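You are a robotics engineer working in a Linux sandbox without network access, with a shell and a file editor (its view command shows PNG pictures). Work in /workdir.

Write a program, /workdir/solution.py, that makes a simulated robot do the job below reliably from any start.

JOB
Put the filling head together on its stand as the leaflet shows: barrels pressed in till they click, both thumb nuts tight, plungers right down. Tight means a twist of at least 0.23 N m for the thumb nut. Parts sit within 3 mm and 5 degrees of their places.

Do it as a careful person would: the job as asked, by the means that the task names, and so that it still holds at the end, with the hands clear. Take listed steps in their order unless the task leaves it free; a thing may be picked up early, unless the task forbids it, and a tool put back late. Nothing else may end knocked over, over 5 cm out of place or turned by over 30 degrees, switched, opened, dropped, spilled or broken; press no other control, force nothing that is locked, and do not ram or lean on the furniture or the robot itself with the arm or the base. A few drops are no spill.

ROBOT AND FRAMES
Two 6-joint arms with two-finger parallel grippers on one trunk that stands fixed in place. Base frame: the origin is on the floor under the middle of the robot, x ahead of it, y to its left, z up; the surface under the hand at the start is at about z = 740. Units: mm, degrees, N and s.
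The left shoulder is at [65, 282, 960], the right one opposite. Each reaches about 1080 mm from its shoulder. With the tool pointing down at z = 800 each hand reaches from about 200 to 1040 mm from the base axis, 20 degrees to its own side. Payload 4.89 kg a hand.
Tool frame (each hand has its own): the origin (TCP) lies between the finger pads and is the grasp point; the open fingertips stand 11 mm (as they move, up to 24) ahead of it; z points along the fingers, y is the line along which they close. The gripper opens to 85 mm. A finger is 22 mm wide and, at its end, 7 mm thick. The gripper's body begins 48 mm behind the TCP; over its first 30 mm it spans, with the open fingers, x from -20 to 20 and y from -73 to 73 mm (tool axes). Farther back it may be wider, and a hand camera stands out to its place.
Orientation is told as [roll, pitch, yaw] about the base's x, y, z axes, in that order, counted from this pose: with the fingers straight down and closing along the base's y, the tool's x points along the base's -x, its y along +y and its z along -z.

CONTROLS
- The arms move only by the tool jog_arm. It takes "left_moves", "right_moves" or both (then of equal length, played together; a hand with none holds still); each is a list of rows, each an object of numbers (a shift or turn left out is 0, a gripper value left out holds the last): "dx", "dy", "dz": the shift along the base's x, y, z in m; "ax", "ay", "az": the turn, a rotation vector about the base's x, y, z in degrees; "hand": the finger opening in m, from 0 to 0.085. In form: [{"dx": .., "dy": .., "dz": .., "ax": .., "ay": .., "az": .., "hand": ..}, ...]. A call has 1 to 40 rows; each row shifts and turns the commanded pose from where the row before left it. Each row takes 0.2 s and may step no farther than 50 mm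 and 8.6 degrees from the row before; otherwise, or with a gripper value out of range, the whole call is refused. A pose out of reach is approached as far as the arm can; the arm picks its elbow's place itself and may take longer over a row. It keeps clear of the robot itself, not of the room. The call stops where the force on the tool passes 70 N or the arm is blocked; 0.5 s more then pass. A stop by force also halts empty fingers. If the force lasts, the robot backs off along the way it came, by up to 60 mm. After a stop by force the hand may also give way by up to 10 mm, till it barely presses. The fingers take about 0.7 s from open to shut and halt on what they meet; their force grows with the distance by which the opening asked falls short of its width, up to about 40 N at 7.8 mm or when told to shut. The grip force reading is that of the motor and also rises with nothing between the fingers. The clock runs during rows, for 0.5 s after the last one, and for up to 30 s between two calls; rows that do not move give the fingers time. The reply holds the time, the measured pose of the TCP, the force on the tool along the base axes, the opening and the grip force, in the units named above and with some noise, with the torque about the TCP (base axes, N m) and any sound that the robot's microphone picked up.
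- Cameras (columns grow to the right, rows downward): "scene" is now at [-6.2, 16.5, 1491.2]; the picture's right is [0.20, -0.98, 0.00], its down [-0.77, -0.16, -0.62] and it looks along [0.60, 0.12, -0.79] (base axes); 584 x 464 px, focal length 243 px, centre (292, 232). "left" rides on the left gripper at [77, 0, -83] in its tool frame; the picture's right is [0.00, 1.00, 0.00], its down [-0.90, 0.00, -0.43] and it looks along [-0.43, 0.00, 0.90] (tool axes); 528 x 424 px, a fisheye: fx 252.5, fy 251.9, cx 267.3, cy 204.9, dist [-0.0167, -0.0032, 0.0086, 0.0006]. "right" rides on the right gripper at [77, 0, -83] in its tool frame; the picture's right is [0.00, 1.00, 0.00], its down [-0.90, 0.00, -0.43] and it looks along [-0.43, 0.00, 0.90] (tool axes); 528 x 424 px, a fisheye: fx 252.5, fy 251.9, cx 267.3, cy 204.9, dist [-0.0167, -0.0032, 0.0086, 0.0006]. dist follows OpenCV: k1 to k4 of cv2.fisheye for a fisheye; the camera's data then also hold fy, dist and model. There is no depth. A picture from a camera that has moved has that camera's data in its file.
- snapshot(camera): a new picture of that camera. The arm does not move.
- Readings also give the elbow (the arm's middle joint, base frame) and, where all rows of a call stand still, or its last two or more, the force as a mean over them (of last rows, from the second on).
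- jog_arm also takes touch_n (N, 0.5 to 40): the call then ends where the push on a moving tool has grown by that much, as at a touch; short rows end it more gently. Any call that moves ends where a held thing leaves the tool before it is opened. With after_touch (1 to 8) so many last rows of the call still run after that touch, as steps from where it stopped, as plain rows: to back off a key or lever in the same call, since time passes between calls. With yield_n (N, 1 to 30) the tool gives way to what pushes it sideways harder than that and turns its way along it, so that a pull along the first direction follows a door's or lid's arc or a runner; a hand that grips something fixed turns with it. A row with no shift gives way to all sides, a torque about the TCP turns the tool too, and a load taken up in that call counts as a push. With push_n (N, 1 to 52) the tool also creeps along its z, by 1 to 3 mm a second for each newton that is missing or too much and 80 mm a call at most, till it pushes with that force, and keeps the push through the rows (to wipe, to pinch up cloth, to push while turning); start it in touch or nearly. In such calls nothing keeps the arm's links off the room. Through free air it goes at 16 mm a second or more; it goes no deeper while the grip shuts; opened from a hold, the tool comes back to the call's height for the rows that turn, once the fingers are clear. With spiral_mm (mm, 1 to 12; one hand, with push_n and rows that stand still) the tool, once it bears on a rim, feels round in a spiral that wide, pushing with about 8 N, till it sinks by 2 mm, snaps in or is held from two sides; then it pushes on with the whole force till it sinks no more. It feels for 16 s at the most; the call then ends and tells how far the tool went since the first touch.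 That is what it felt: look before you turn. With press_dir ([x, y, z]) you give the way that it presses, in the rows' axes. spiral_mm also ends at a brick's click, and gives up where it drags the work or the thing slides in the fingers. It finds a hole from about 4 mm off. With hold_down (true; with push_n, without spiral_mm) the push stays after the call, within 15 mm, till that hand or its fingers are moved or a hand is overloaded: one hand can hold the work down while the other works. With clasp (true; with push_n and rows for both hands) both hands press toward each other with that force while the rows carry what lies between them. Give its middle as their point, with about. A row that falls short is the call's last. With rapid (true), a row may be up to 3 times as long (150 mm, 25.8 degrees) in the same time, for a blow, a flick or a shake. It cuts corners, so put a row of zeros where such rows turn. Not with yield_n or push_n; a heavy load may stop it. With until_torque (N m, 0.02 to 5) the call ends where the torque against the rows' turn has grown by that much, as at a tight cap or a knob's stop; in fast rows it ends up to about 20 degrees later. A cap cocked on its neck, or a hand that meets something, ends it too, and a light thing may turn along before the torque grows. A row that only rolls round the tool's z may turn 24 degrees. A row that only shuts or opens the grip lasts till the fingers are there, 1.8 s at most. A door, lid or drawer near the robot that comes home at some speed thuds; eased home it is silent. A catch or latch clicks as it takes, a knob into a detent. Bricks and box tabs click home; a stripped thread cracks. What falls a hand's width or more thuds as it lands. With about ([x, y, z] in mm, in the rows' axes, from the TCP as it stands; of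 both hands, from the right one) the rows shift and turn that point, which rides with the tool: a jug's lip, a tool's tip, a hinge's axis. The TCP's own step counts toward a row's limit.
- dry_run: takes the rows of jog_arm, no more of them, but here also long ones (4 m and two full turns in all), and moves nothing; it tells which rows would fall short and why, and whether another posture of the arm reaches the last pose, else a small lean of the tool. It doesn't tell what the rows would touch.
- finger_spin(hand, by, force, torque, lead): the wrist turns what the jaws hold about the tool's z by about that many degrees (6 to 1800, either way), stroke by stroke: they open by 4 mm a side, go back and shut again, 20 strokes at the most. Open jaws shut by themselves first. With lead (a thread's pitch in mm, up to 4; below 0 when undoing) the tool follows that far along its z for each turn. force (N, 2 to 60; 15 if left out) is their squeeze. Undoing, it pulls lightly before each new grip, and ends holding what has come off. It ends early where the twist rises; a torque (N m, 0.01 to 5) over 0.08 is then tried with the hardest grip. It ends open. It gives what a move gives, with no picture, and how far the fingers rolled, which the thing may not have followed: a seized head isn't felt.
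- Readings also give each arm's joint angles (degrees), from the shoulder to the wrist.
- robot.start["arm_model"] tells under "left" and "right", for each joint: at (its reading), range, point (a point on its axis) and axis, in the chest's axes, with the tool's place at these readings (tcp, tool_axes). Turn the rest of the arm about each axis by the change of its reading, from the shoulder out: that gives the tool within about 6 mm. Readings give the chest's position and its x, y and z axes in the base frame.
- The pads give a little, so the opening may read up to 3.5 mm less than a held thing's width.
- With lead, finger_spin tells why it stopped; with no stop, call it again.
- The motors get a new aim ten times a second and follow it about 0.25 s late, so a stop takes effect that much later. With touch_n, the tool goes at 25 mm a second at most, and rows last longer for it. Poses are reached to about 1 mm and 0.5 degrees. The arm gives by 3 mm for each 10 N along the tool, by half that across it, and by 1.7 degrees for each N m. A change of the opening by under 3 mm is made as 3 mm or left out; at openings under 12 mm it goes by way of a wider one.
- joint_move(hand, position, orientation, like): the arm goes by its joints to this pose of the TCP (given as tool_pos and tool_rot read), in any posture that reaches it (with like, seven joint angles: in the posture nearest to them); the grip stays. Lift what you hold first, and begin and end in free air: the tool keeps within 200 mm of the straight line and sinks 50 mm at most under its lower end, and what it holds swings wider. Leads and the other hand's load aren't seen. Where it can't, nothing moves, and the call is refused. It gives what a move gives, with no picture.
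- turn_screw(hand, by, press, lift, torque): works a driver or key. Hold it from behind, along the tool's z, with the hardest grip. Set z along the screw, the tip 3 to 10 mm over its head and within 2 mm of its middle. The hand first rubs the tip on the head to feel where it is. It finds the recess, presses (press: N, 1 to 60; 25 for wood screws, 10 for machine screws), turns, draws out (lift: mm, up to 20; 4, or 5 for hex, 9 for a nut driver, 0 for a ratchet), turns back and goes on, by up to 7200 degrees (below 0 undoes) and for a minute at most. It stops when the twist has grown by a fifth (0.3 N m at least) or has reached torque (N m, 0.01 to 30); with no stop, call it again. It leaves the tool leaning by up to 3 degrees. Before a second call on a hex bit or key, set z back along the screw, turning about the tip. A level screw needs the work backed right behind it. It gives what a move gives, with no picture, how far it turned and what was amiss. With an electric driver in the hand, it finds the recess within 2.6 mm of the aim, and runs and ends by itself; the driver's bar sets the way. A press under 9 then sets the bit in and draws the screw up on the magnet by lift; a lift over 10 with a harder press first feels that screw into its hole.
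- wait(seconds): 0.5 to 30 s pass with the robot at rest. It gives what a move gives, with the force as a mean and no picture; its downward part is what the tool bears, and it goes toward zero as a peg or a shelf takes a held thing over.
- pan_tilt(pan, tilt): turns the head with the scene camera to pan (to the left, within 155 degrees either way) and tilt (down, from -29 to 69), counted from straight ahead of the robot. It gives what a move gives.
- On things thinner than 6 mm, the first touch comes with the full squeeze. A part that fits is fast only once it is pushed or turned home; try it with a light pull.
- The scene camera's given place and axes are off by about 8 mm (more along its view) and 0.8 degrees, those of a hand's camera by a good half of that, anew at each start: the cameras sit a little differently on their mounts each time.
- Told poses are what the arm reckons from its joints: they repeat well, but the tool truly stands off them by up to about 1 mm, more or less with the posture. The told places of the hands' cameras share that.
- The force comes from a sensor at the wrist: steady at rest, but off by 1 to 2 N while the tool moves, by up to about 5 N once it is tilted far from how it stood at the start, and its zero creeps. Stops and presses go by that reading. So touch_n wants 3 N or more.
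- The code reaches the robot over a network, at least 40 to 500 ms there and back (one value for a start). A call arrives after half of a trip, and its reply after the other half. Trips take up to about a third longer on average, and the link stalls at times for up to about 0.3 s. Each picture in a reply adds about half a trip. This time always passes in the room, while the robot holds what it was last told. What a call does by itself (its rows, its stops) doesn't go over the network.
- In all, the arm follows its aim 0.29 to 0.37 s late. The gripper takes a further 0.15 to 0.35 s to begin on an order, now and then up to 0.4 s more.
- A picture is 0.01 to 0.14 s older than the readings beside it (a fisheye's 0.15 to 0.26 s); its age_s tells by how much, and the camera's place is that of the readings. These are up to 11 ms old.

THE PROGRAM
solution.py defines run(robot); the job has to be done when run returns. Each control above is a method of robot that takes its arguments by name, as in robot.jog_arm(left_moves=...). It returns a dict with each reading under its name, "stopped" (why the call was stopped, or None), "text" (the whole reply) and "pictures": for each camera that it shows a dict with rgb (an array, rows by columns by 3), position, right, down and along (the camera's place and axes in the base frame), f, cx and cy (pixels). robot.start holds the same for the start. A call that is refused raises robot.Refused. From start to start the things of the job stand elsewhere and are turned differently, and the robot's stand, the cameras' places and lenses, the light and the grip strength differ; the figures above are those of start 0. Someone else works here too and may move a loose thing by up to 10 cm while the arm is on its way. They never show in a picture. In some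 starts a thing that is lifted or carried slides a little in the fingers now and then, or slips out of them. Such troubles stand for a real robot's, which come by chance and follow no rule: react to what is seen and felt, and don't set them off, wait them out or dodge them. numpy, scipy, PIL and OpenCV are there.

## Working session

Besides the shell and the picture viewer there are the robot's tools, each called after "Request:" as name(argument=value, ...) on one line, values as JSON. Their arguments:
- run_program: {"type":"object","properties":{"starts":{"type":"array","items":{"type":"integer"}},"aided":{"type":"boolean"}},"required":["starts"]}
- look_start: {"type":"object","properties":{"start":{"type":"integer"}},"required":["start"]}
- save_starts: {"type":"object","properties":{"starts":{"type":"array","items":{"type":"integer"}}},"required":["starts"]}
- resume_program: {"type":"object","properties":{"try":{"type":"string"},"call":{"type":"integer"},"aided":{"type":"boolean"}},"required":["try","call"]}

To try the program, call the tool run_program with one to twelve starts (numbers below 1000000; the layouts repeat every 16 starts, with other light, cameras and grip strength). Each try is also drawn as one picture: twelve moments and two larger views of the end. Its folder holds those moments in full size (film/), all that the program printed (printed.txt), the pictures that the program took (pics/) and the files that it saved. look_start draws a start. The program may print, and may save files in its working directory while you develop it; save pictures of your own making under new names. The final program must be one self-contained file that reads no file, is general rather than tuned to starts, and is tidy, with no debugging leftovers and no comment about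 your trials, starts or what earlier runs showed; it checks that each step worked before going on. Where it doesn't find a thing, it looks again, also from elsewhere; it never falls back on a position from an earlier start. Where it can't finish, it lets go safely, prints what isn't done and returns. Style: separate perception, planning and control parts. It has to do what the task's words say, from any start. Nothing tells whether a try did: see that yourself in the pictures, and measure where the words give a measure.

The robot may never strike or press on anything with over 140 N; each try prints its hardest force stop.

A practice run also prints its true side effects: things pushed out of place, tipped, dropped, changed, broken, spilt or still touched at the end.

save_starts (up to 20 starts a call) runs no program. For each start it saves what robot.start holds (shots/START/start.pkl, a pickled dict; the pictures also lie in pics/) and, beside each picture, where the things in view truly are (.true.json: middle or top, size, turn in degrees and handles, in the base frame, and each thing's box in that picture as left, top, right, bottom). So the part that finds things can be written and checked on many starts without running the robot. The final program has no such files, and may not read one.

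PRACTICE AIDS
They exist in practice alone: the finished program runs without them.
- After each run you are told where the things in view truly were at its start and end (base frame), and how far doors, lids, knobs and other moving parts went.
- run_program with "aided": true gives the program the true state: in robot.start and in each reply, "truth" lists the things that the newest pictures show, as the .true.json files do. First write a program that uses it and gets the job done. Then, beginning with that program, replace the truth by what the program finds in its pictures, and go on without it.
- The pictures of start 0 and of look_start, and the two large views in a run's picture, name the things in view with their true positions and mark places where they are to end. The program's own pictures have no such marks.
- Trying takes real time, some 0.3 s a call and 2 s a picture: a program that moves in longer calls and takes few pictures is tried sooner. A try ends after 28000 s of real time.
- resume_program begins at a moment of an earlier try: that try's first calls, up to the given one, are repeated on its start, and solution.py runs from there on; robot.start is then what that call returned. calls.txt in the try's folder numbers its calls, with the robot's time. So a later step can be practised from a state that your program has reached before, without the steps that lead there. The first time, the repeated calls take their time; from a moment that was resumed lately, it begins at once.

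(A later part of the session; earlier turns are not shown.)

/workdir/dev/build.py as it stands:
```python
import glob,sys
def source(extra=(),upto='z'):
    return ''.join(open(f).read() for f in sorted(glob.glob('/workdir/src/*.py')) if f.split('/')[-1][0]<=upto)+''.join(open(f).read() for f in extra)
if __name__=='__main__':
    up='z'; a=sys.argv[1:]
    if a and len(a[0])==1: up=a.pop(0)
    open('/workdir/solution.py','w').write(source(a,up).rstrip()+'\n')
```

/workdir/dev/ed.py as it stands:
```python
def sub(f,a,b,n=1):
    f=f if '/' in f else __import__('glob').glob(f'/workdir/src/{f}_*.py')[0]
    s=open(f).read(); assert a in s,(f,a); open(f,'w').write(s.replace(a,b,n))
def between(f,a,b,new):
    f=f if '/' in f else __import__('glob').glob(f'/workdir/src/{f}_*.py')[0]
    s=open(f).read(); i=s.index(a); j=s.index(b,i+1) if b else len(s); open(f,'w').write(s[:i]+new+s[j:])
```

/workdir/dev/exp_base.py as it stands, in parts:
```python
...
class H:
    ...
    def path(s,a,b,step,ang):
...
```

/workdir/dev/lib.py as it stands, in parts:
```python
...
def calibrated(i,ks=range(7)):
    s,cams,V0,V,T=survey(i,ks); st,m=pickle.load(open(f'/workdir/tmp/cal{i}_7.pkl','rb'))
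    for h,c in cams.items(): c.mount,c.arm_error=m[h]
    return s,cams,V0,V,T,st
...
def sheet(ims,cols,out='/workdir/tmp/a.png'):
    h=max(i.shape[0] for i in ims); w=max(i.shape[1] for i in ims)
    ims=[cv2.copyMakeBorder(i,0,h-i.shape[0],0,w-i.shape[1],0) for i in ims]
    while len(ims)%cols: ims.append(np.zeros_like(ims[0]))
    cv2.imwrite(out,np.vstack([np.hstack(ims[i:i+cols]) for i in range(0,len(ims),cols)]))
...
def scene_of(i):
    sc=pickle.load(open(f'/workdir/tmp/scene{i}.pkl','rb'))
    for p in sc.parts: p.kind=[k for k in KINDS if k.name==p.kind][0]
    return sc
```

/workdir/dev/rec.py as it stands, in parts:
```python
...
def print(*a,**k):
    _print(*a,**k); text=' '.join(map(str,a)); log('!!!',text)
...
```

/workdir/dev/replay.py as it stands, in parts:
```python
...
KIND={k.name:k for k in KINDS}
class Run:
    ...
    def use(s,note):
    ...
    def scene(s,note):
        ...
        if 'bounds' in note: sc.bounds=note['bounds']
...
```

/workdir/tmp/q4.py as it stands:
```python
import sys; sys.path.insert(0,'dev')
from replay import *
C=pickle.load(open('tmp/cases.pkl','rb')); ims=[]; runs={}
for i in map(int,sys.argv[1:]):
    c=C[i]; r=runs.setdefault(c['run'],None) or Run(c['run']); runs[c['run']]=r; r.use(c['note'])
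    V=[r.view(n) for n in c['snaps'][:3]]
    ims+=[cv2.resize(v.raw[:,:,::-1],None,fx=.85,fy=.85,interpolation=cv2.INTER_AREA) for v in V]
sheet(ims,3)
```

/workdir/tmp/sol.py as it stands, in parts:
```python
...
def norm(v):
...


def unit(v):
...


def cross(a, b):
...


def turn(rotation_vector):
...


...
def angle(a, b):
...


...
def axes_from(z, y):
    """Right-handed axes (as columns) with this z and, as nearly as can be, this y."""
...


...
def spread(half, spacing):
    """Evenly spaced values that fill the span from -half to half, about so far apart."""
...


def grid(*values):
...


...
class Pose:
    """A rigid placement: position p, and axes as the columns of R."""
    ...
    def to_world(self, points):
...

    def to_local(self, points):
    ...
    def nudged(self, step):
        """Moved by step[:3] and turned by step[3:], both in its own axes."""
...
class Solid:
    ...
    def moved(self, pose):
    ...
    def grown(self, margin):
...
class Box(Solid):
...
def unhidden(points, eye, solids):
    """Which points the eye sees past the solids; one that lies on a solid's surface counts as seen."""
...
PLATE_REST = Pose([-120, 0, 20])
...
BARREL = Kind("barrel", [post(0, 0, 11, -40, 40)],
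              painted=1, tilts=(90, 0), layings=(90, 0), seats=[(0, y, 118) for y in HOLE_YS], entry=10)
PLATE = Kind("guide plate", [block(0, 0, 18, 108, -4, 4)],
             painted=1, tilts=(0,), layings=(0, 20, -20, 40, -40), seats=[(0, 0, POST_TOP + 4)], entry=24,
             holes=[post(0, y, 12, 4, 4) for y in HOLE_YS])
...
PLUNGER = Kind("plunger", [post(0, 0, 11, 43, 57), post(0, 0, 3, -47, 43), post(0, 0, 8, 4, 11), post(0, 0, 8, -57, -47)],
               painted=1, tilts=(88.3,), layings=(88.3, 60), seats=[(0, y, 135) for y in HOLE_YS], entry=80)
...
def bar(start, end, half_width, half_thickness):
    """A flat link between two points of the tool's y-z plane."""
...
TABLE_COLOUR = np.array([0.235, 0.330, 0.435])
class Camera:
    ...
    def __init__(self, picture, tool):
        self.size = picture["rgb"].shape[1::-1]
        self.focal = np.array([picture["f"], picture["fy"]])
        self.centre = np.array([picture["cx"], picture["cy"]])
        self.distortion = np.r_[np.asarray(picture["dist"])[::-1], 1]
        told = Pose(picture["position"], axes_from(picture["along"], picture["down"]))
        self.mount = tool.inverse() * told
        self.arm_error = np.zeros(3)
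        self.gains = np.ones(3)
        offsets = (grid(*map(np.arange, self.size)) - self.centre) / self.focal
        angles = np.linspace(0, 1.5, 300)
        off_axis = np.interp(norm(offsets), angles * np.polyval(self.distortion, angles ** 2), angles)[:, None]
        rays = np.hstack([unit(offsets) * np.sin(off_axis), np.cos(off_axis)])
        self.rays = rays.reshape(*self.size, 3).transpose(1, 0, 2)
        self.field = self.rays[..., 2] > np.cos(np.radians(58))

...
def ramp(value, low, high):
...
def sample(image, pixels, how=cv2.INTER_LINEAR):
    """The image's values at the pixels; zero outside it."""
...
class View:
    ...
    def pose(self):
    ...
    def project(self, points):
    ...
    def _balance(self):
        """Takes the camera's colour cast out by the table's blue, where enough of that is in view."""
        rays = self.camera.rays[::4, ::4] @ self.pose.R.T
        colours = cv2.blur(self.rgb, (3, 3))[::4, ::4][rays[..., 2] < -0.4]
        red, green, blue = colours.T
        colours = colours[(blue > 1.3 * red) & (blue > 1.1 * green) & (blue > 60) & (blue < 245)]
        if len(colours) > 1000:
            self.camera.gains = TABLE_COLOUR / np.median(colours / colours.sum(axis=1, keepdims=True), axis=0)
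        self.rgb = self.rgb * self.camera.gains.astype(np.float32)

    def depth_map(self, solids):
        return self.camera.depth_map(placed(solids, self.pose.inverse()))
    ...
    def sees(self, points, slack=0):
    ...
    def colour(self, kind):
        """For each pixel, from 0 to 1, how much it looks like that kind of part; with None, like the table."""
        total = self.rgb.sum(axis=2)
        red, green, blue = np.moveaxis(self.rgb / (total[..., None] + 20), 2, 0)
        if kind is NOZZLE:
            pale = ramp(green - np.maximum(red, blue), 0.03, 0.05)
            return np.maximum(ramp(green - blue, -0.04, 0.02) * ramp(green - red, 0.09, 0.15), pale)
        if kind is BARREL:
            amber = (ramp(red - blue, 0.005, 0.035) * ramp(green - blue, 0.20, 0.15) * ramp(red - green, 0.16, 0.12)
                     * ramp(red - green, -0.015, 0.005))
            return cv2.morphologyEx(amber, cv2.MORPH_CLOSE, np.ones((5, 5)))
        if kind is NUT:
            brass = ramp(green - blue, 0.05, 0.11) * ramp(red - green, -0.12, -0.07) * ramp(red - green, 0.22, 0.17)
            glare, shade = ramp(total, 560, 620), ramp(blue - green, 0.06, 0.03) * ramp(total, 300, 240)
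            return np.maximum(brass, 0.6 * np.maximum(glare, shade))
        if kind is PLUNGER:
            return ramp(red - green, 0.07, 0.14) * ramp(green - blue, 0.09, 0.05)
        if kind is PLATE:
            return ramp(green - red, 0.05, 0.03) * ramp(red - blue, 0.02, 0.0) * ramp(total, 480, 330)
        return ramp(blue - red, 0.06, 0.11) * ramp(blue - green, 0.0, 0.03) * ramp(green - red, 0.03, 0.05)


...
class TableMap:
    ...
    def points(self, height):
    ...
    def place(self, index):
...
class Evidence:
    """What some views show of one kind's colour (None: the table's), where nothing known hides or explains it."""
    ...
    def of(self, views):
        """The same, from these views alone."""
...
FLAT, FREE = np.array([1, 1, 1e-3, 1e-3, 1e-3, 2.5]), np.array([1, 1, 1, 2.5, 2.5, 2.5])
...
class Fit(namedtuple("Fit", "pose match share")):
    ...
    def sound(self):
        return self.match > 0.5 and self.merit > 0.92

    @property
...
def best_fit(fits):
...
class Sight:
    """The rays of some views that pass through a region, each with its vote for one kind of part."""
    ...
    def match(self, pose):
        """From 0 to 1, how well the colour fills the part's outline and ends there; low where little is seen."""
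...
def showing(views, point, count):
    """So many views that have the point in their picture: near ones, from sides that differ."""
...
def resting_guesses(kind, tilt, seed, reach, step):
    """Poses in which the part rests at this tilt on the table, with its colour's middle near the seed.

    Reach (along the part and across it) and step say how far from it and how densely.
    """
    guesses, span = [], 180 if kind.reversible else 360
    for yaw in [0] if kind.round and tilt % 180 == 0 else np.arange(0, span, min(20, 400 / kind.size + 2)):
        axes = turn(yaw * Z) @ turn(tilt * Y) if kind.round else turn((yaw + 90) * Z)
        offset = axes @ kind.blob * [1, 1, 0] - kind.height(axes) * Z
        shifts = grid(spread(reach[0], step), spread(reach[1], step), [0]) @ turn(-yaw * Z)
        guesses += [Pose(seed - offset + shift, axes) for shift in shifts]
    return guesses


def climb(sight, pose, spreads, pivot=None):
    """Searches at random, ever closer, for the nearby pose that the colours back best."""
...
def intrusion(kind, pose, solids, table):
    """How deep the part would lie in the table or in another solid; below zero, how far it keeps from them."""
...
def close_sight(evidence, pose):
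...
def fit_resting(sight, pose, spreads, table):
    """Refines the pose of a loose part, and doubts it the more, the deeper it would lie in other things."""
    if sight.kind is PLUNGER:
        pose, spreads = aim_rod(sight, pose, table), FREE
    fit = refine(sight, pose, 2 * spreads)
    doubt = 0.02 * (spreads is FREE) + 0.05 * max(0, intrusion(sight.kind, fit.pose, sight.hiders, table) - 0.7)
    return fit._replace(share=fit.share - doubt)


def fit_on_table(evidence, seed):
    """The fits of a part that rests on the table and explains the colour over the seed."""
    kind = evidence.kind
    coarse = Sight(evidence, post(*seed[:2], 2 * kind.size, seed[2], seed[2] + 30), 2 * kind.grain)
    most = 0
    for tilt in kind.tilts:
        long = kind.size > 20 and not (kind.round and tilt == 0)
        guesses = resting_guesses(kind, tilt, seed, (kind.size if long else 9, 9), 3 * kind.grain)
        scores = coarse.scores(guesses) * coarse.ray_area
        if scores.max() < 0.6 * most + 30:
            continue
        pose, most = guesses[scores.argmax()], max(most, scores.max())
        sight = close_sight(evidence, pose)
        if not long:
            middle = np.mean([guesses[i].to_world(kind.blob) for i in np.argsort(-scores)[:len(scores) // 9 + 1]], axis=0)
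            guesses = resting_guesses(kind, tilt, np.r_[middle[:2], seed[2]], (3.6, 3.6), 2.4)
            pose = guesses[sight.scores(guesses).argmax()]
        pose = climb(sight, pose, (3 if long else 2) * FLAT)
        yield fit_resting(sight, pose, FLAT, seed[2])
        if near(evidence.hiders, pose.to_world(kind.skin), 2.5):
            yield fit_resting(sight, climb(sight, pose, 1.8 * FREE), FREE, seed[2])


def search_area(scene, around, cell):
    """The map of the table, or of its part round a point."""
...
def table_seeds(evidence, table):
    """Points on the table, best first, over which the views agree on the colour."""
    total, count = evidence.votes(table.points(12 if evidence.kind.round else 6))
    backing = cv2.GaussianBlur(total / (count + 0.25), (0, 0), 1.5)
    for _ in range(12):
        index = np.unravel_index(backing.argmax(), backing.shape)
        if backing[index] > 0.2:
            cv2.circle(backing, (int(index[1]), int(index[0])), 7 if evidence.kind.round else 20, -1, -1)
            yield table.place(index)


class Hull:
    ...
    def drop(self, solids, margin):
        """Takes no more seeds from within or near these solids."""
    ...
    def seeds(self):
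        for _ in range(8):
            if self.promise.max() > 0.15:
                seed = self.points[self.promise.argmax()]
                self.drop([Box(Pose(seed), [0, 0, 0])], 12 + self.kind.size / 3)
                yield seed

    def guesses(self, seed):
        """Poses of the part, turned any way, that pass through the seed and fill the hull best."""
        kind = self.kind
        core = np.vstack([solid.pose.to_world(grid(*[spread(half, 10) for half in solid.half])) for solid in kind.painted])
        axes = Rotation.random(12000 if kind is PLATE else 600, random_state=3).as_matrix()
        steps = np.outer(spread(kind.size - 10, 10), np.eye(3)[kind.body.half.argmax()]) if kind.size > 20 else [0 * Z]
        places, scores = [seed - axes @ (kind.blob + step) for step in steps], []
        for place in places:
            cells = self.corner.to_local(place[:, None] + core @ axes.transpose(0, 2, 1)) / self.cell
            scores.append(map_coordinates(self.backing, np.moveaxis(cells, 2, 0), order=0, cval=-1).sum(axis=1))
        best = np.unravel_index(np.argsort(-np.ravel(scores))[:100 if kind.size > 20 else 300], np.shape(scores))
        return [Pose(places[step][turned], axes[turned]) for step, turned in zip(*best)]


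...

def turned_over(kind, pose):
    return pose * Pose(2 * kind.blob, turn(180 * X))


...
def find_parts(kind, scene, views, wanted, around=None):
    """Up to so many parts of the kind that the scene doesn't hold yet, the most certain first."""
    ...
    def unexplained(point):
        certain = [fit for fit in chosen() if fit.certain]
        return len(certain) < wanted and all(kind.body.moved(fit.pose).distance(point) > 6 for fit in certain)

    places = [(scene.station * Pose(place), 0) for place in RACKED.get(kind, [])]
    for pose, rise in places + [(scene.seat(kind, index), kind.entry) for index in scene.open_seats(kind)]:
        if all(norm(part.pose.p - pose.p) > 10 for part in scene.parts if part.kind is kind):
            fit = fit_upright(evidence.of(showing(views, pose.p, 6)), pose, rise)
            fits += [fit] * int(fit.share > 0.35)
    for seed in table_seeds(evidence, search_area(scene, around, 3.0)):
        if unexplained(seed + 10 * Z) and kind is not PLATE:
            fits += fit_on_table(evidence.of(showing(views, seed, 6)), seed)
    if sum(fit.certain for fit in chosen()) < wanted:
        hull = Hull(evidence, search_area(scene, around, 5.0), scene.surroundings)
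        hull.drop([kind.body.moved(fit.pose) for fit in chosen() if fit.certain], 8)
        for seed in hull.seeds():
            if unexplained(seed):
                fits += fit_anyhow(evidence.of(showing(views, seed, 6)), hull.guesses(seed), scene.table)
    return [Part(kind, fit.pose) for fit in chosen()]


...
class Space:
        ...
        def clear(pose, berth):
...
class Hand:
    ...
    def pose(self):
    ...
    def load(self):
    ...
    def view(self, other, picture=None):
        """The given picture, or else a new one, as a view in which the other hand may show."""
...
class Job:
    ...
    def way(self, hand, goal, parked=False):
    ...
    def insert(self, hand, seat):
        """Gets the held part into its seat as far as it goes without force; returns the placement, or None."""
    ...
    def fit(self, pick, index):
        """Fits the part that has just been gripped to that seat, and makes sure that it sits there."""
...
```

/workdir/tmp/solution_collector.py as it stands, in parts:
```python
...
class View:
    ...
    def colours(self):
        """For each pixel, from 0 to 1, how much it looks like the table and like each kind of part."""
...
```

View /workdir/tmp/a.png

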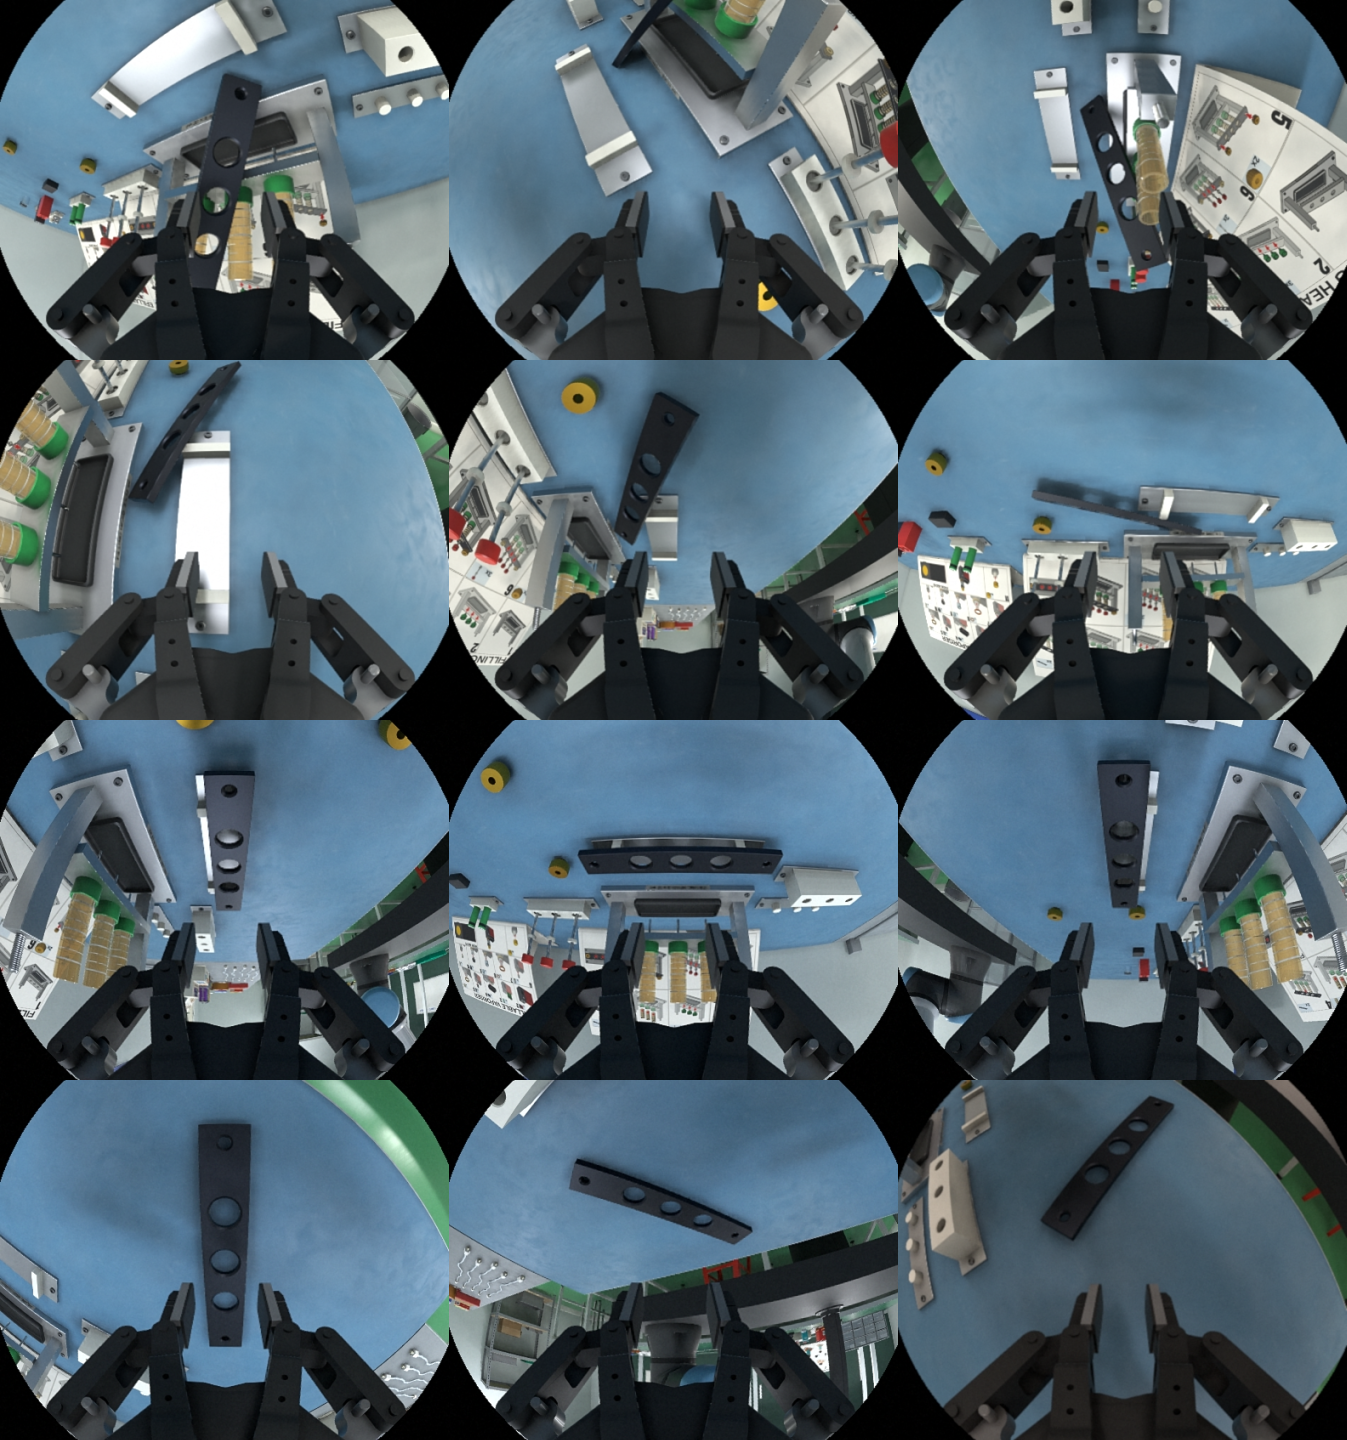

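```bash
cd /workdir; cat >> tmp/q4.py <<'E'
ims=[]
for i in map(int,sys.argv[1:]):
    c=C[i]; r=runs[c['run']]; r.use(c['note']); sc=r.scene(c['note']); sc.parts=[p for p in sc.parts if p.kind is not PLATE]
    V=[r.view(n) for n in c['snaps'][:3]]; E=Evidence(PLATE,V,sc)
    for v in V:
        L=E.layers[v]; im=np.dstack([(L[...,0]+1)*127]*3); im[...,2]=np.where(L[...,1]<1e4,np.maximum(im[...,2],90),im[...,2]); ims.append(cv2.resize(im.astype(np.uint8),None,fx=.85,fy=.85,interpolation=cv2.INTER_AREA))
sheet(ims,3,'/workdir/tmp/b.png')
E
OMP_NUM_THREADS=1 python3 tmp/q4.py 51 52 74 82; cat src/a_math.py
```

```text
"""Puts the filling head together on its stand: nozzles, barrels, guide plate, thumb nuts, plungers.

The file runs from geometry and models through perception and planning to control and the job itself.
Lengths are in mm and angles in degrees, in the robot's base frame unless a name says otherwise.
"""
import heapq
from collections import namedtuple
from copy import copy
from functools import cached_property, lru_cache
from itertools import product

import cv2
import numpy as np
from scipy.ndimage import gaussian_filter, map_coordinates
from scipy.spatial.transform import Rotation

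# ======================================================================================================
# Geometry
# ======================================================================================================

X, Y, Z = np.eye(3)
TOOL_DOWN = np.diag([-1.0, 1.0, -1.0])


def norm(v):
    return np.sqrt(np.sum(np.square(v), axis=-1))


def unit(v):
    v = np.asarray(v, float)
    return v / (norm(v)[..., None] + 1e-12)


def cross(a, b):
    return np.array([a[1] * b[2] - a[2] * b[1], a[2] * b[0] - a[0] * b[2], a[0] * b[1] - a[1] * b[0]])


def turn(rotation_vector):
    return cv2.Rodrigues(np.radians(np.asarray(rotation_vector, float)))[0]


def rotvec(matrix):
    return Rotation.from_matrix(matrix).as_rotvec(degrees=True)


def heading(deg):
    return np.array([np.cos(np.radians(deg)), np.sin(np.radians(deg)), 0.0])


def bearing(v):
    return float(np.degrees(np.arctan2(v[1], v[0])))


def angle(a, b):
    return float(np.degrees(np.arctan2(norm(cross(a, b)), np.dot(a, b))))


def angle_about(a, b, axis):
    return float(np.degrees(np.arctan2(cross(a, b) @ axis, a @ b - (a @ axis) * (b @ axis))))


def wrap(deg):
    return (deg + 180.0) % 360.0 - 180.0


def swing(a, b):
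    """The shortest rotation that takes direction a to direction b."""
    axis = cross(a, b)
    return turn((unit(axis) if norm(axis) > 1e-9 else axes_along(a)[:, 0]) * angle(a, b))


def axes_from(z, y):
    """Right-handed axes (as columns) with this z and, as nearly as can be, this y."""
    z = unit(z)
    x = unit(cross(y, z))
    return np.column_stack([x, cross(z, x), z])


def axes_along(z):
    return axes_from(z, Y if abs(unit(z)[1]) < 0.8 else X)


def spread(half, spacing):
    """Evenly spaced values that fill the span from -half to half, about so far apart."""
    count = max(1, int(round(2 * half / spacing)))
    return ((np.arange(count) + 0.5) / count * 2 - 1) * half


def grid(*values):
    return np.stack(np.meshgrid(*values, indexing="ij"), axis=-1).reshape(-1, len(values))


def directions(middle, reach, spacing):
    """Directions, about so many degrees apart, within that angle of the middle one."""
    depth = 1 - np.cos(np.radians(reach))
    count = int(2 * np.pi * depth / np.radians(spacing) ** 2)
    z, phase = 1 - depth * (np.arange(count) + 0.5) / count, np.arange(count) * np.pi * (3 - np.sqrt(5))
    return np.column_stack([np.sqrt(1 - z * z) * np.cos(phase), np.sqrt(1 - z * z) * np.sin(phase), z]) @ axes_along(middle).T


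class Pose:
    """A rigid placement: position p, and axes as the columns of R."""

    def __init__(self, p=(0, 0, 0), R=None):
        self.p = np.array(p, float)
        self.R = np.eye(3) if R is None else np.array(R, float)

    def __mul__(self, other):
        return Pose(self.p + self.R @ other.p, self.R @ other.R)

    def inverse(self):
        return Pose(-self.R.T @ self.p, self.R.T)

    def to_world(self, points):
        return np.asarray(points, float) @ self.R.T + self.p

    def to_local(self, points):
        return (np.asarray(points, float) - self.p) @ self.R

    def shifted(self, shift):
        return Pose(self.p + shift, self.R)

    def nudged(self, step):
        """Moved by step[:3] and turned by step[3:], both in its own axes."""
        return self * Pose(step[:3], turn(step[3:6]))

    @property
    def axis(self):
        return self.R[:, 2]


class Solid:
    """A convex body about its middle; half holds its half sizes along its own axes."""

    def __init__(self, pose, half):
        self.pose, self.half = pose, np.array(half, float)

    def moved(self, pose):
        return type(self)(pose * self.pose, self.half)

    def grown(self, margin):
        return type(self)(self.pose, self.half + margin)

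    @cached_property
    def corners(self):
        return self.pose.to_world(grid(*[(-1, 1)] * 3) * self.half)

    def distance(self, points):
        """From each point to the surface; below zero inside."""
        excess = self._excess(self.pose.to_local(points))
        return norm(np.maximum(excess, 0)) + np.minimum(excess.max(axis=-1), 0)

    def entry(self, eye, rays):
        """How many lengths of each ray lie between the eye and the body; infinite where it misses."""
        near, far = self._span(self.pose.to_local(eye), rays @ self.pose.R + 1e-12)
        return np.where((near < far) & (far > 0), near, np.inf)

    def edges(self, eye, spacing):
        """Points on its edges and outline as seen from the eye, and the edges' directions there."""
        points, tangents = self._edges(self.pose.to_local(eye), spacing)
        return self.pose.to_world(points), tangents @ self.pose.R.T


class Box(Solid):
    def _excess(self, points):
        return np.abs(points) - self.half

    def _span(self, eye, rays):
        a, b = (-self.half - eye) / rays, (self.half - eye) / rays
        return np.minimum(a, b).max(axis=-1), np.maximum(a, b).min(axis=-1)

    def _edges(self, eye, spacing):
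        lines = [grid(*[spread(h, spacing) if k == along else (-h, h) for k, h in enumerate(self.half)])
                 for along in range(3)]
        return np.vstack(lines), np.repeat(np.eye(3), [len(line) for line in lines], axis=0)

    def skin(self, spacing):
        points = grid(*[np.linspace(-h, h, int(np.ceil(2 * h / spacing)) + 1) for h in self.half])
        return self.pose.to_world(points[self._excess(points).max(axis=1) > -1e-6])


class Cylinder(Solid):
    def _excess(self, points):
        return np.stack([norm(points[..., :2]) - self.half[0], np.abs(points[..., 2]) - self.half[2]], axis=-1)

    def _span(self, eye, rays):
        radius, _, length = self.half
        (x, y, z), (dx, dy, dz) = np.moveaxis(eye, -1, 0), np.moveaxis(rays, -1, 0)
        a, b = dx * dx + dy * dy, dx * x + dy * y
        root = np.sqrt(np.maximum(b * b - a * (x * x + y * y - radius ** 2), 0))
        low, high = (-length - z) / dz, (length - z) / dz
        return (np.maximum((-b - root) / a, np.minimum(low, high)),
                np.minimum((-b + root) / a, np.maximum(low, high)))

    def _ring(self, spacing):
        phase = np.radians(spread(180, min(45, np.degrees(spacing / self.half[0]))))
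        return np.column_stack([np.cos(phase), np.sin(phase), 0 * phase])

    def _edges(self, eye, spacing):
        radius, _, length = self.half
        ring, heights = self._ring(spacing), np.outer(spread(length, spacing), Z)
        aside = np.degrees(np.arccos(min(1.0, radius / (norm(eye[:2]) + 1e-9))))
        rims = [radius * ring + end * length * Z for end in (-1, 1)]
        flanks = [heights + radius * heading(bearing(eye) + side * aside) for side in (-1, 1)]
        return np.vstack(rims + flanks), np.vstack([np.cross(Z, ring)] * 2 + [np.tile(Z, (2 * len(heights), 1))])

    def skin(self, spacing):
        radius, _, length = self.half
        heights = np.linspace(-length, length, int(np.ceil(2 * length / spacing)) + 1)
        wall = [radius * self._ring(spacing) + z * Z for z in heights]
        caps = [r * self._ring(spacing * radius / r) + z * Z
                for r in np.arange(radius - spacing, 1, -spacing) for z in (-length, length)]
        return self.pose.to_world(np.vstack(wall + caps))


def block(x, y, half_x, half_y, bottom, top):
    return Box(Pose([x, y, (bottom + top) / 2]), [half_x, half_y, (top - bottom) / 2])


def post(x, y, radius, bottom, top):
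    return Cylinder(Pose([x, y, (bottom + top) / 2]), [radius, radius, (top - bottom) / 2])


def placed(solids, pose):
    return [solid.moved(pose) for solid in solids]


def unhidden(points, eye, solids):
    """Which points the eye sees past the solids; one that lies on a solid's surface counts as seen."""
    rays = points - eye
    limit = 1 - 0.6 / norm(rays)
    seen = np.ones(len(points), bool)
    for solid in solids:
        seen &= solid.grown(-0.05).entry(eye, rays) > limit
    return seen


def robust_step(residuals, values, prior, spreads, scale):
    """Improves the values of a nearly linear least-squares problem that has outliers and a Gaussian prior."""
    errors = residuals(values)
    slopes = np.column_stack([(residuals(values + 0.01 * e) - errors) / 0.01 for e in np.eye(len(values))])
    stiffness, step = (scale / np.asarray(spreads, float)) ** 2, np.zeros(len(values))
    for width in scale * np.array([4, 3, 2, 1.5, 1, 1, 1, 1]):
        weighted = slopes / (1 + ((errors + slopes @ step) / width) ** 2)[:, None]
        step = np.linalg.solve(weighted.T @ slopes + np.diag(stiffness),
                               -weighted.T @ errors - stiffness * (values - prior))
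    return values + step
```

View /workdir/tmp/b.png

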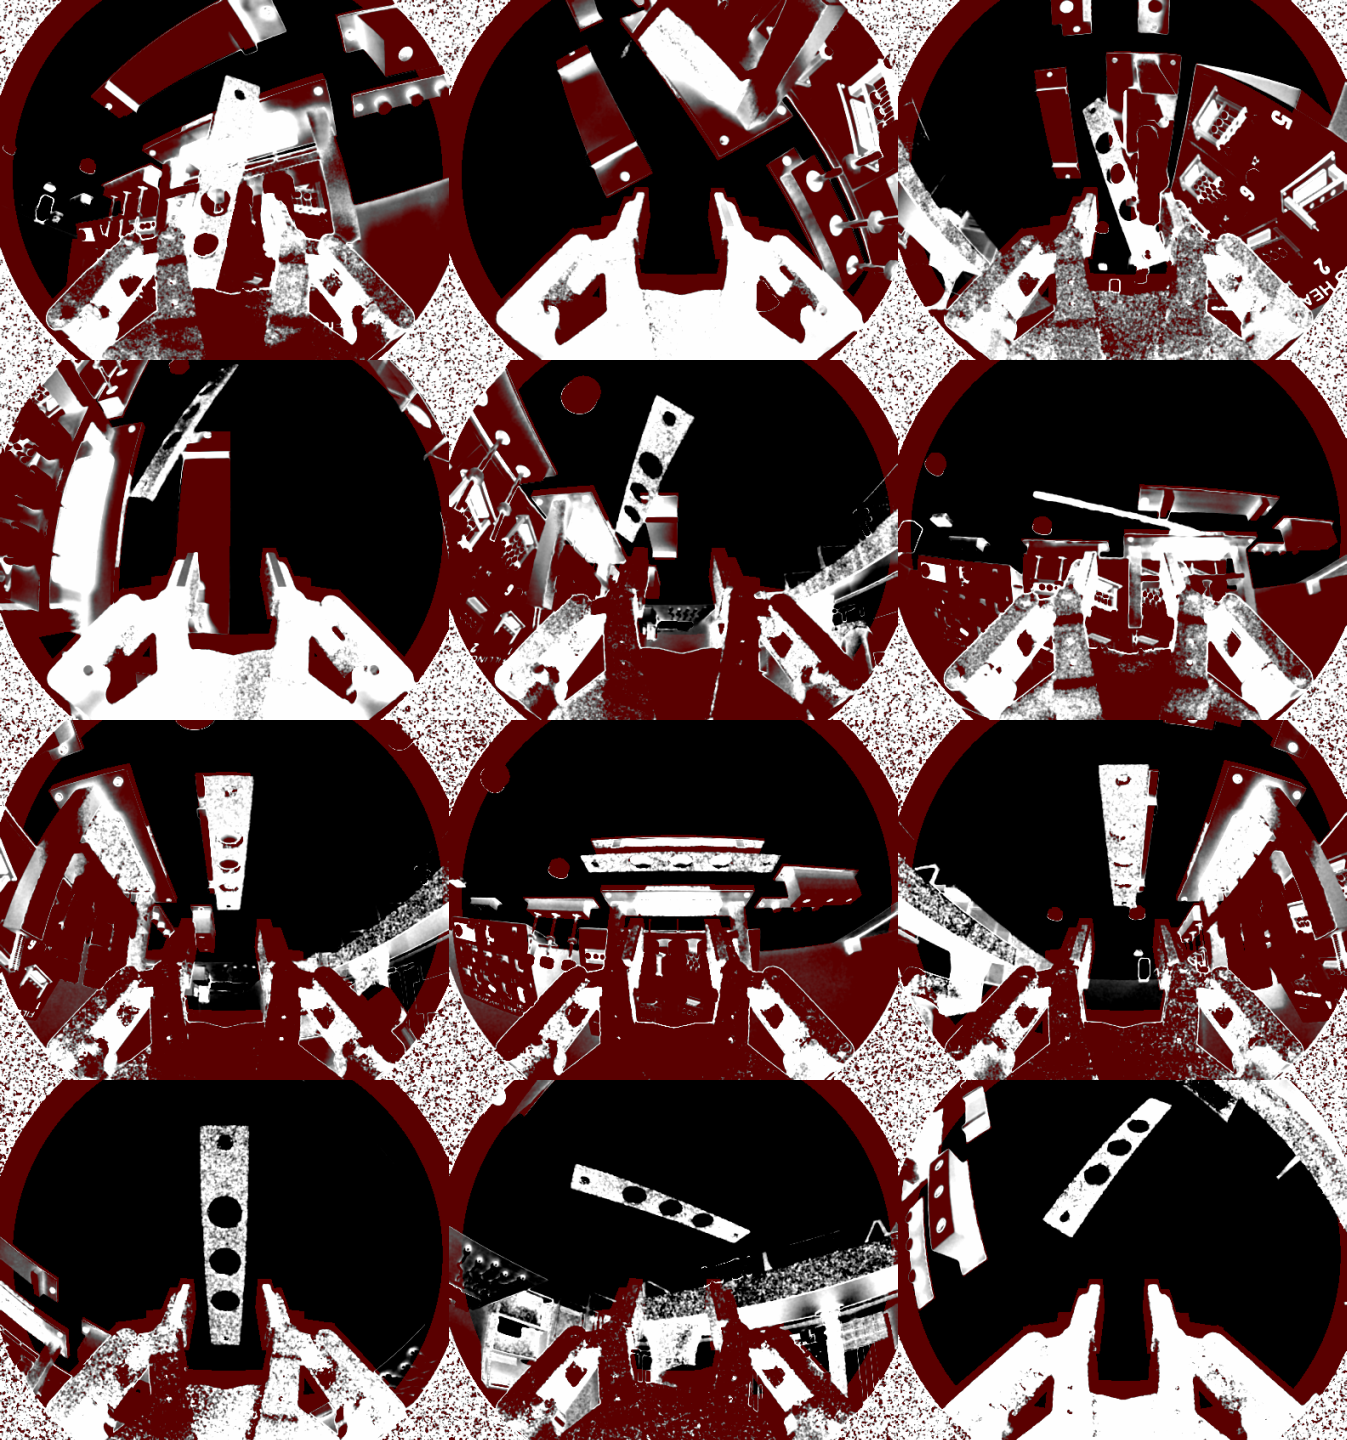

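```bash
cd /workdir; cat > tmp/q5.py <<'E'
import sys; sys.path.insert(0,'dev')
from lib import *
rows=[]
def level(v):
    c=v.rgb[::4,::4][(v.camera.rays[::4,::4]@v.pose.R.T)[...,2]<-.4]; r,g,b=c.T; c=c[(b>1.3*r)&(b>1.1*g)&(b>60)&(b<245)]; return np.median(c,axis=0)
P=np.array([[x,y,4.] for x in(-14,14) for y in np.arange(-100,101,10)]); tray=grid((-12,0,12),np.arange(-50,51,10),[12]); steel=np.vstack([grid([-35,35],np.arange(-80,81,10),[10]),grid([-12],[-98,-90,90,98],np.arange(20,130,10))])
out={'plate':[],'tray':[],'steel':[]}
for i in range(16):
    s,cams,V0,V,T,st=calibrated(i); sc=scene_of(i)
    for v in V:
        L=level(v)
        for name,pts in (('plate',(st*PLATE_REST).to_world(P)),('tray',st.to_world(tray+[0,0,4])),('steel',st.to_world(steel))):
            ok=v.sees(pts)&unhidden(pts,v.pose.p,sc.fixtures)
            if ok.sum()>10: out[name].append(np.r_[np.median(sample(v.rgb,v.project(pts[ok])),axis=0),L])
for k,a in out.items():
    a=np.array(a); print(k,len(a)); 
    for nm,val in (('blue/table blue',a[:,2]/a[:,5]),('total ratio',a[:,:3].sum(1)/a[:,3:].sum(1)),('g-r',(a[:,1]-a[:,0])/(a[:,:3].sum(1)+20)),('b-g',(a[:,2]-a[:,1])/(a[:,:3].sum(1)+20)),('table blue',a[:,5])): print('  ',nm,np.percentile(val,[0,5,25,50,75,95,100]).round(3).tolist())
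E
OMP_NUM_THREADS=1 python3 tmp/q5.py
```

```text
plate 219
   blue/table blue [0.236, 0.311, 0.356, 0.407, 0.46, 0.597, 0.728]
   total ratio [0.25, 0.334, 0.381, 0.434, 0.498, 0.651, 0.815]
   g-r [0.019, 0.024, 0.029, 0.032, 0.035, 0.047, 0.058]
   b-g [0.064, 0.073, 0.079, 0.082, 0.084, 0.088, 0.098]
   table blue [103.685, 135.949, 154.148, 165.211, 174.371, 196.394, 234.154]
tray 78
   blue/table blue [0.189, 0.216, 0.236, 0.255, 0.276, 0.31, 0.362]
   total ratio [0.205, 0.244, 0.269, 0.294, 0.321, 0.366, 0.393]
   g-r [0.011, 0.015, 0.02, 0.023, 0.027, 0.037, 0.046]
   b-g [0.021, 0.033, 0.037, 0.041, 0.05, 0.065, 0.07]
   table blue [103.685, 137.25, 153.019, 165.492, 176.25, 194.079, 223.264]
steel 198
   blue/table blue [0.662, 0.698, 0.774, 0.868, 1.007, 1.597, 1.752]
   total ratio [0.693, 0.746, 0.861, 1.007, 1.185, 1.981, 2.209]
   g-r [-0.01, 0.005, 0.016, 0.023, 0.032, 0.058, 0.074]
   b-g [0.001, 0.021, 0.043, 0.051, 0.063, 0.084, 0.097]
   table blue [103.685, 131.062, 154.719, 165.71, 174.382, 196.34, 234.154]
```

```bash
cd /workdir; cat > tmp/e3.py <<'E'
from ed import *
sub('c','''        self.gains = np.ones(3)
''','''        self.gains, self.table_level = np.ones(3), 380.0
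''')
sub('c','''            self.camera.gains = TABLE_COLOUR / np.median(colours / colours.sum(axis=1, keepdims=True), axis=0)
        self.rgb = self.rgb * self.camera.gains.astype(np.float32)
''','''            self.camera.gains = TABLE_COLOUR / np.median(colours / colours.sum(axis=1, keepdims=True), axis=0)
            self.camera.table_level = float(np.median(colours.sum(axis=1)))
        self.rgb, self.table_level = self.rgb * self.camera.gains.astype(np.float32), self.camera.table_level
''')
sub('c','''        total = self.rgb.sum(axis=2)
        red, green, blue = np.moveaxis(self.rgb / (total[..., None] + 20), 2, 0)
''','''        rgb = cv2.medianBlur(self.rgb, 5) if kind is PLATE else self.rgb
        total = rgb.sum(axis=2)
        red, green, blue = np.moveaxis(rgb / (total[..., None] + 20), 2, 0)
''')
sub('c','''            return ramp(green - red, 0.05, 0.03) * ramp(red - blue, 0.02, 0.0) * ramp(total, 480, 330)
''','''            dark = ramp(total / self.table_level, 0.85, 0.62) * ramp(green - red, 0.075, 0.055)
            return dark * ramp(blue - green, -0.01, 0.055)
''')
sub('e','''        return self.match > 0.5 and self.merit > 0.92
''','''        return self.match > 0.5 and self.share > 0.25 and self.merit > 0.92
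''')
sub('e','''    """Refines the pose of a loose part, and doubts it the more, the deeper it would lie in other things."""
''','''    """Refines the pose of a loose part, and doubts it where it would lie within other things or hang in the air."""
''')
sub('e','''    doubt = 0.02 * (spreads is FREE) + 0.05 * max(0, intrusion(sight.kind, fit.pose, sight.hiders, table) - 0.7)
''','''    depth = intrusion(sight.kind, fit.pose, sight.hiders, table)
    doubt = 0.02 * (spreads is FREE) + 0.05 * max(0, depth - 0.7) + 0.02 * np.clip(-depth - 2, 0, 9)
''')
between('e','''    def guesses(self, seed):''','def turned_over','''    def backing_at(self, points):
        return map_coordinates(self.backing, np.moveaxis(self.corner.to_local(points) / self.cell, -1, 0), order=0, cval=-1)

    def guesses(self, seed):
        """Poses of a round part, turned any way, that pass through the seed and fill the hull best."""
        kind = self.kind
        core = np.vstack([solid.pose.to_world(grid(*[spread(half, 10) for half in solid.half])) for solid in kind.painted])
        axes = Rotation.random(600, random_state=3).as_matrix()
        places = [seed - axes @ (kind.blob + step * Z) for step in (spread(kind.size - 10, 10) if kind.size > 20 else [0])]
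        scores = [self.backing_at(place[:, None] + core @ axes.transpose(0, 2, 1)).sum(axis=1) for place in places]
        best = np.unravel_index(np.argsort(-np.ravel(scores))[:100 if kind.size > 20 else 300], np.shape(scores))
        return [Pose(places[step][turned], axes[turned]) for step, turned in zip(*best)]

    def bars(self):
        """Poses of the plate, best first, along whose length the hull is full and round which it is empty."""
        cells, half, random = self.points[self.promise > 0.1], self.kind.size, np.random.default_rng(4)
        first, second = random.choice(cells, (2, 80000)) if len(cells) else np.zeros((2, 0, 3))
        apart = np.abs(norm(second - first) - 1.4 * half) < 0.6 * half
        first, second = first[apart][:12000], second[apart][:12000]
        along = unit(second - first)
        middles = (first + second) / 2 + (second - first - 2 * half * along) * random.uniform(-0.5, 0.5, (len(along), 1))
        aside = unit(np.cross(along, Z + 1e-3 * X))
        lines = middles[:, None] + spread(half, 15)[:, None] * along[:, None]
        beside = [lines + side * 32 * way[:, None] for side in (-1, 1) for way in (aside, np.cross(along, aside))]
        scores = self.backing_at(lines).mean(axis=1) - 0.7 * np.maximum(self.backing_at(np.array(beside)), 0).mean(axis=(0, 2))
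        for _ in range(6):
            if scores.max(initial=0) > 0.1:
                best = scores.argmax()
                scores[norm(lines[:, [0, -1]] - middles[best] - (lines[:, [0, -1]] - middles[best]) @ np.outer(
                    along[best], along[best])).max(axis=1) < 30] = 0
                yield Pose(middles[best], np.column_stack([aside[best], along[best], cross(aside[best], along[best])]))


def fit_plate(evidence, bar, table):
    """The fits of the plate, however it leans, that lies about along this bar."""
    coarse = Sight(evidence, Box(bar, [32, PLATE.size + 35, 32]), 6.5)
    guesses = [bar.nudged([0, shift, 0, 0, roll, 0]) for shift in range(-24, 25, 12) for roll in range(0, 180, 20)]
    pose = climb(coarse, guesses[coarse.scores(guesses).argmax()], np.array([5, 8, 5, 3, 18, 3]))
    if coarse.match(pose) > 0.4:
        sight = close_sight(evidence, pose)
        pose = climb(sight, pose, np.array([1.5, 2.5, 1.5, 1, 7, 1]))
        for roll in (0, -10, 10):
            yield fit_resting(sight, pose.nudged([0, 0, 0, 0, roll, 0]), FREE, table)
        level = Pose(np.r_[pose.p[:2], table + PLATE.body.half[2]], axes_from(Z, pose.R[:, 1]))
        if norm(level.p - pose.p) < 8:
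            yield fit_resting(sight, climb(sight, level, 2 * FLAT), FLAT, table)


def fit_anyhow(evidence, guesses, table):
    """The fits of a round part that may lean or lie on other things, from guesses of its pose."""
    kind = evidence.kind
    coarse = Sight(evidence, kind.body.moved(guesses[0]).grown(30), 2 * kind.grain)
    starts = []
    for index in np.argsort(-coarse.scores(guesses)):
        if len(starts) < 3 and all(abs(guesses[index].axis @ start.axis) < 0.85 for start in starts):
            starts.append(guesses[index])
    for start in starts + ([] if kind.reversible or kind is PLUNGER else [turned_over(kind, starts[0])]):
        turns = [5, 5, 0] if kind is BARREL else [14, 14, 0]
        pose = climb(coarse, start, np.r_[4, 4, 4, turns])
        sight = close_sight(evidence, pose)
        yield fit_resting(sight, climb(sight, pose, np.r_[1.5, 1.5, 1.5, np.divide(turns, 2)]), FREE, table)


''')
sub('e','''    for seed in table_seeds(evidence, search_area(scene, around, 3.0)):
        if unexplained(seed + 10 * Z) and kind is not PLATE:
''','''    for seed in table_seeds(evidence, search_area(scene, around, 3.0)) if kind.round else []:
        if unexplained(seed + 10 * Z):
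''')
sub('e','''        for seed in hull.seeds():
            if unexplained(seed):
''','''        for bar in [] if kind.round else hull.bars():
            if unexplained(bar.p):
                fits += fit_plate(evidence.of(showing(views, bar.p, 5)), bar, scene.table)
        for seed in hull.seeds() if kind.round else []:
            if unexplained(seed):
''')
sub('e','table.points(12 if evidence.kind.round else 6)','table.points(12)')
sub('e','7 if evidence.kind.round else 20, -1, -1','7, -1, -1')
sub('e','''    for yaw in [0] if kind.round and tilt % 180 == 0 else np.arange(0, span, min(20, 400 / kind.size + 2)):
        axes = turn(yaw * Z) @ turn(tilt * Y) if kind.round else turn((yaw + 90) * Z)
''','''    for yaw in [0] if tilt % 180 == 0 else np.arange(0, span, min(20, 400 / kind.size + 2)):
        axes = turn(yaw * Z) @ turn(tilt * Y)
''')
sub('e','long = kind.size > 20 and not (kind.round and tilt == 0)','long = kind.size > 20 and tilt != 0')
sub('e','"""Poses in which the part rests','"""Poses in which a round part rests')
sub('e','"""The fits of a part that rests on the table','"""The fits of a round part that rests on the table')
sub('e','self.drop([Box(Pose(seed), [0, 0, 0])], 12 + self.kind.size / 3)','self.drop([Box(Pose(seed), [0, 0, 0])], 12 + self.kind.size / 3)')
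E
PYTHONPATH=dev python3 tmp/e3.py
cat > dev/t_cases.py <<'E'
"""python3 dev/t_cases.py kindprefix|all part nparts [indices]: replays the recorded searches"""
from replay import *
C=pickle.load(open('/workdir/tmp/cases.pkl','rb')); runs={}; k,n=int(sys.argv[2]),int(sys.argv[3]); only=list(map(int,sys.argv[4:])); FITS=[]
_fr=sol.fit_resting
def fr(*a): f=_fr(*a); FITS.append(f); return f
sol.fit_resting=fr
for i,c in list(enumerate(C))[k::n]:
    if not(sys.argv[1]=='all' or c['kind'].startswith(sys.argv[1])) or only and i not in only: continue
    if c['run'] not in runs: runs={c['run']:Run(c['run'])}
    r=runs[c['run']]; r.use(c['note']); sc=r.scene(c['note']); kind=KIND[c['kind']]; V=[r.view(x) for x in c['snaps']]
    T=[t for t in c['truth'] if all(norm(p.pose.p-t['centre'])>5 for p in sc.parts if p.kind is kind)]; want=len(kind.seats)-sum(p.kind is kind for p in sc.parts)
    around=None if len(V)>3 else np.array([v.pose.p+230*v.pose.axis for v in V]).mean(0)
    FITS.clear(); t=time.process_time(); P=find_parts(kind,sc,V,want,around); t=time.process_time()-t; out=[]
    for p in P:
        u=min(T,key=lambda u:norm(p.pose.p-u['centre'])) if T else dict(centre=[0,0,0],tilt=-1); a=angle(p.pose.axis,Z); a=min(a,180-a) if kind.reversible else a; b=u['tilt']; b=min(b,180-b) if kind.reversible else b
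        f=[f for f in FITS if f.pose is p.pose]; e=norm(p.pose.p-u['centre']); out.append(f"{'BAD ' if e>3 or abs(a-b)>5 else ''}err{e:.1f} tilt{a:.0f}/{b}"+(f' m{f[0].match:.2f} s{f[0].share:.2f}' if f else ''))
    false=[f for f in FITS if all(norm(f.pose.p-u['centre'])>12 for u in c['truth'])]; f=best_fit(false)
    print(i,c['kind'],f'{len(V)}v {t:.0f}s','MISSED' if len(P)<min(want,len(T)) else '','; '.join(out),f'| false m{f.match:.2f} s{f.share:.2f} {sc.station.to_local(f.pose.p).round()}' if f else '',flush=True)
E
export OMP_NUM_THREADS=1; (timeout 560 python3 dev/t_cases.py guide 0 2 > tmp/g0.txt 2>&1 & timeout 560 python3 dev/t_cases.py guide 1 2 > tmp/g1.txt 2>&1; wait); cat tmp/g0.txt tmp/g1.txt | sort -n
```

```text
21 guide plate 22v 3s  err0.5 tilt1/0 
30 guide plate 22v 3s  err0.5 tilt0/0 
39 guide plate 22v 3s  err0.4 tilt1/0 
51 guide plate 3v 4s MISSED  | false m0.64 s0.26 [-31. -21. 117.]
52 guide plate 3v 1s  err1.2 tilt33/32 m0.78 s0.56 
53 guide plate 17v 8s  err1.1 tilt33/32 m0.80 s0.51 
54 guide plate 20v 10s  err0.8 tilt33/32 m0.82 s0.44 
57 guide plate 3v 0s MISSED  
58 guide plate 17v 8s  err0.9 tilt33/32 m0.81 s0.46 
59 guide plate 20v 8s  err1.1 tilt33/32 m0.82 s0.45 
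62 guide plate 3v 2s MISSED  | false m0.43 s-0.30 [ 19. -18.  49.]
63 guide plate 3v 2s MISSED  | false m0.45 s-0.23 [ 7. -3. 33.]
64 guide plate 17v 8s  err1.0 tilt33/32 m0.81 s0.46 
73 guide plate 3v 1s  err0.8 tilt1/0 
74 guide plate 3v 2s  err0.2 tilt0/0 m0.75 s0.54 
75 guide plate 3v 3s  BAD err5.0 tilt1/0 | false m0.74 s0.45 [-136.   17.   32.]
76 guide plate 3v 4s MISSED  | false m0.67 s0.04 [-415.  -28.  103.]
77 guide plate 3v 1s  BAD err77.1 tilt29/0 m0.65 s0.43 | false m0.65 s0.43 [-183.  -15.   67.]
78 guide plate 17v 8s  err0.3 tilt2/0 m0.82 s0.58 
79 guide plate 22v 13s  err0.5 tilt2/0 m0.81 s0.70 
82 guide plate 3v 2s  err1.2 tilt0/0 m0.77 s0.55 
83 guide plate 17v 8s  err1.1 tilt0/0 m0.78 s0.58 
84 guide plate 3v 0s MISSED  
85 guide plate 3v 1s MISSED  
86 guide plate 17v 8s  err1.3 tilt0/0 m0.76 s0.68 
87 guide plate 3v 2s  err0.6 tilt0/0 m0.81 s0.60 
88 guide plate 3v 2s  err0.4 tilt0/0 m0.78 s0.58 
89 guide plate 22v 8s  err1.0 tilt0/0 m0.82 s0.61 
92 guide plate 3v 2s  err0.5 tilt0/0 m0.79 s0.61 
93 guide plate 3v 2s  err0.9 tilt0/0 m0.78 s0.58 
94 guide plate 3v 2s  err0.5 tilt0/0 m0.76 s0.64 
95 guide plate 3v 2s  err0.7 tilt0/0 m0.77 s0.50 
```

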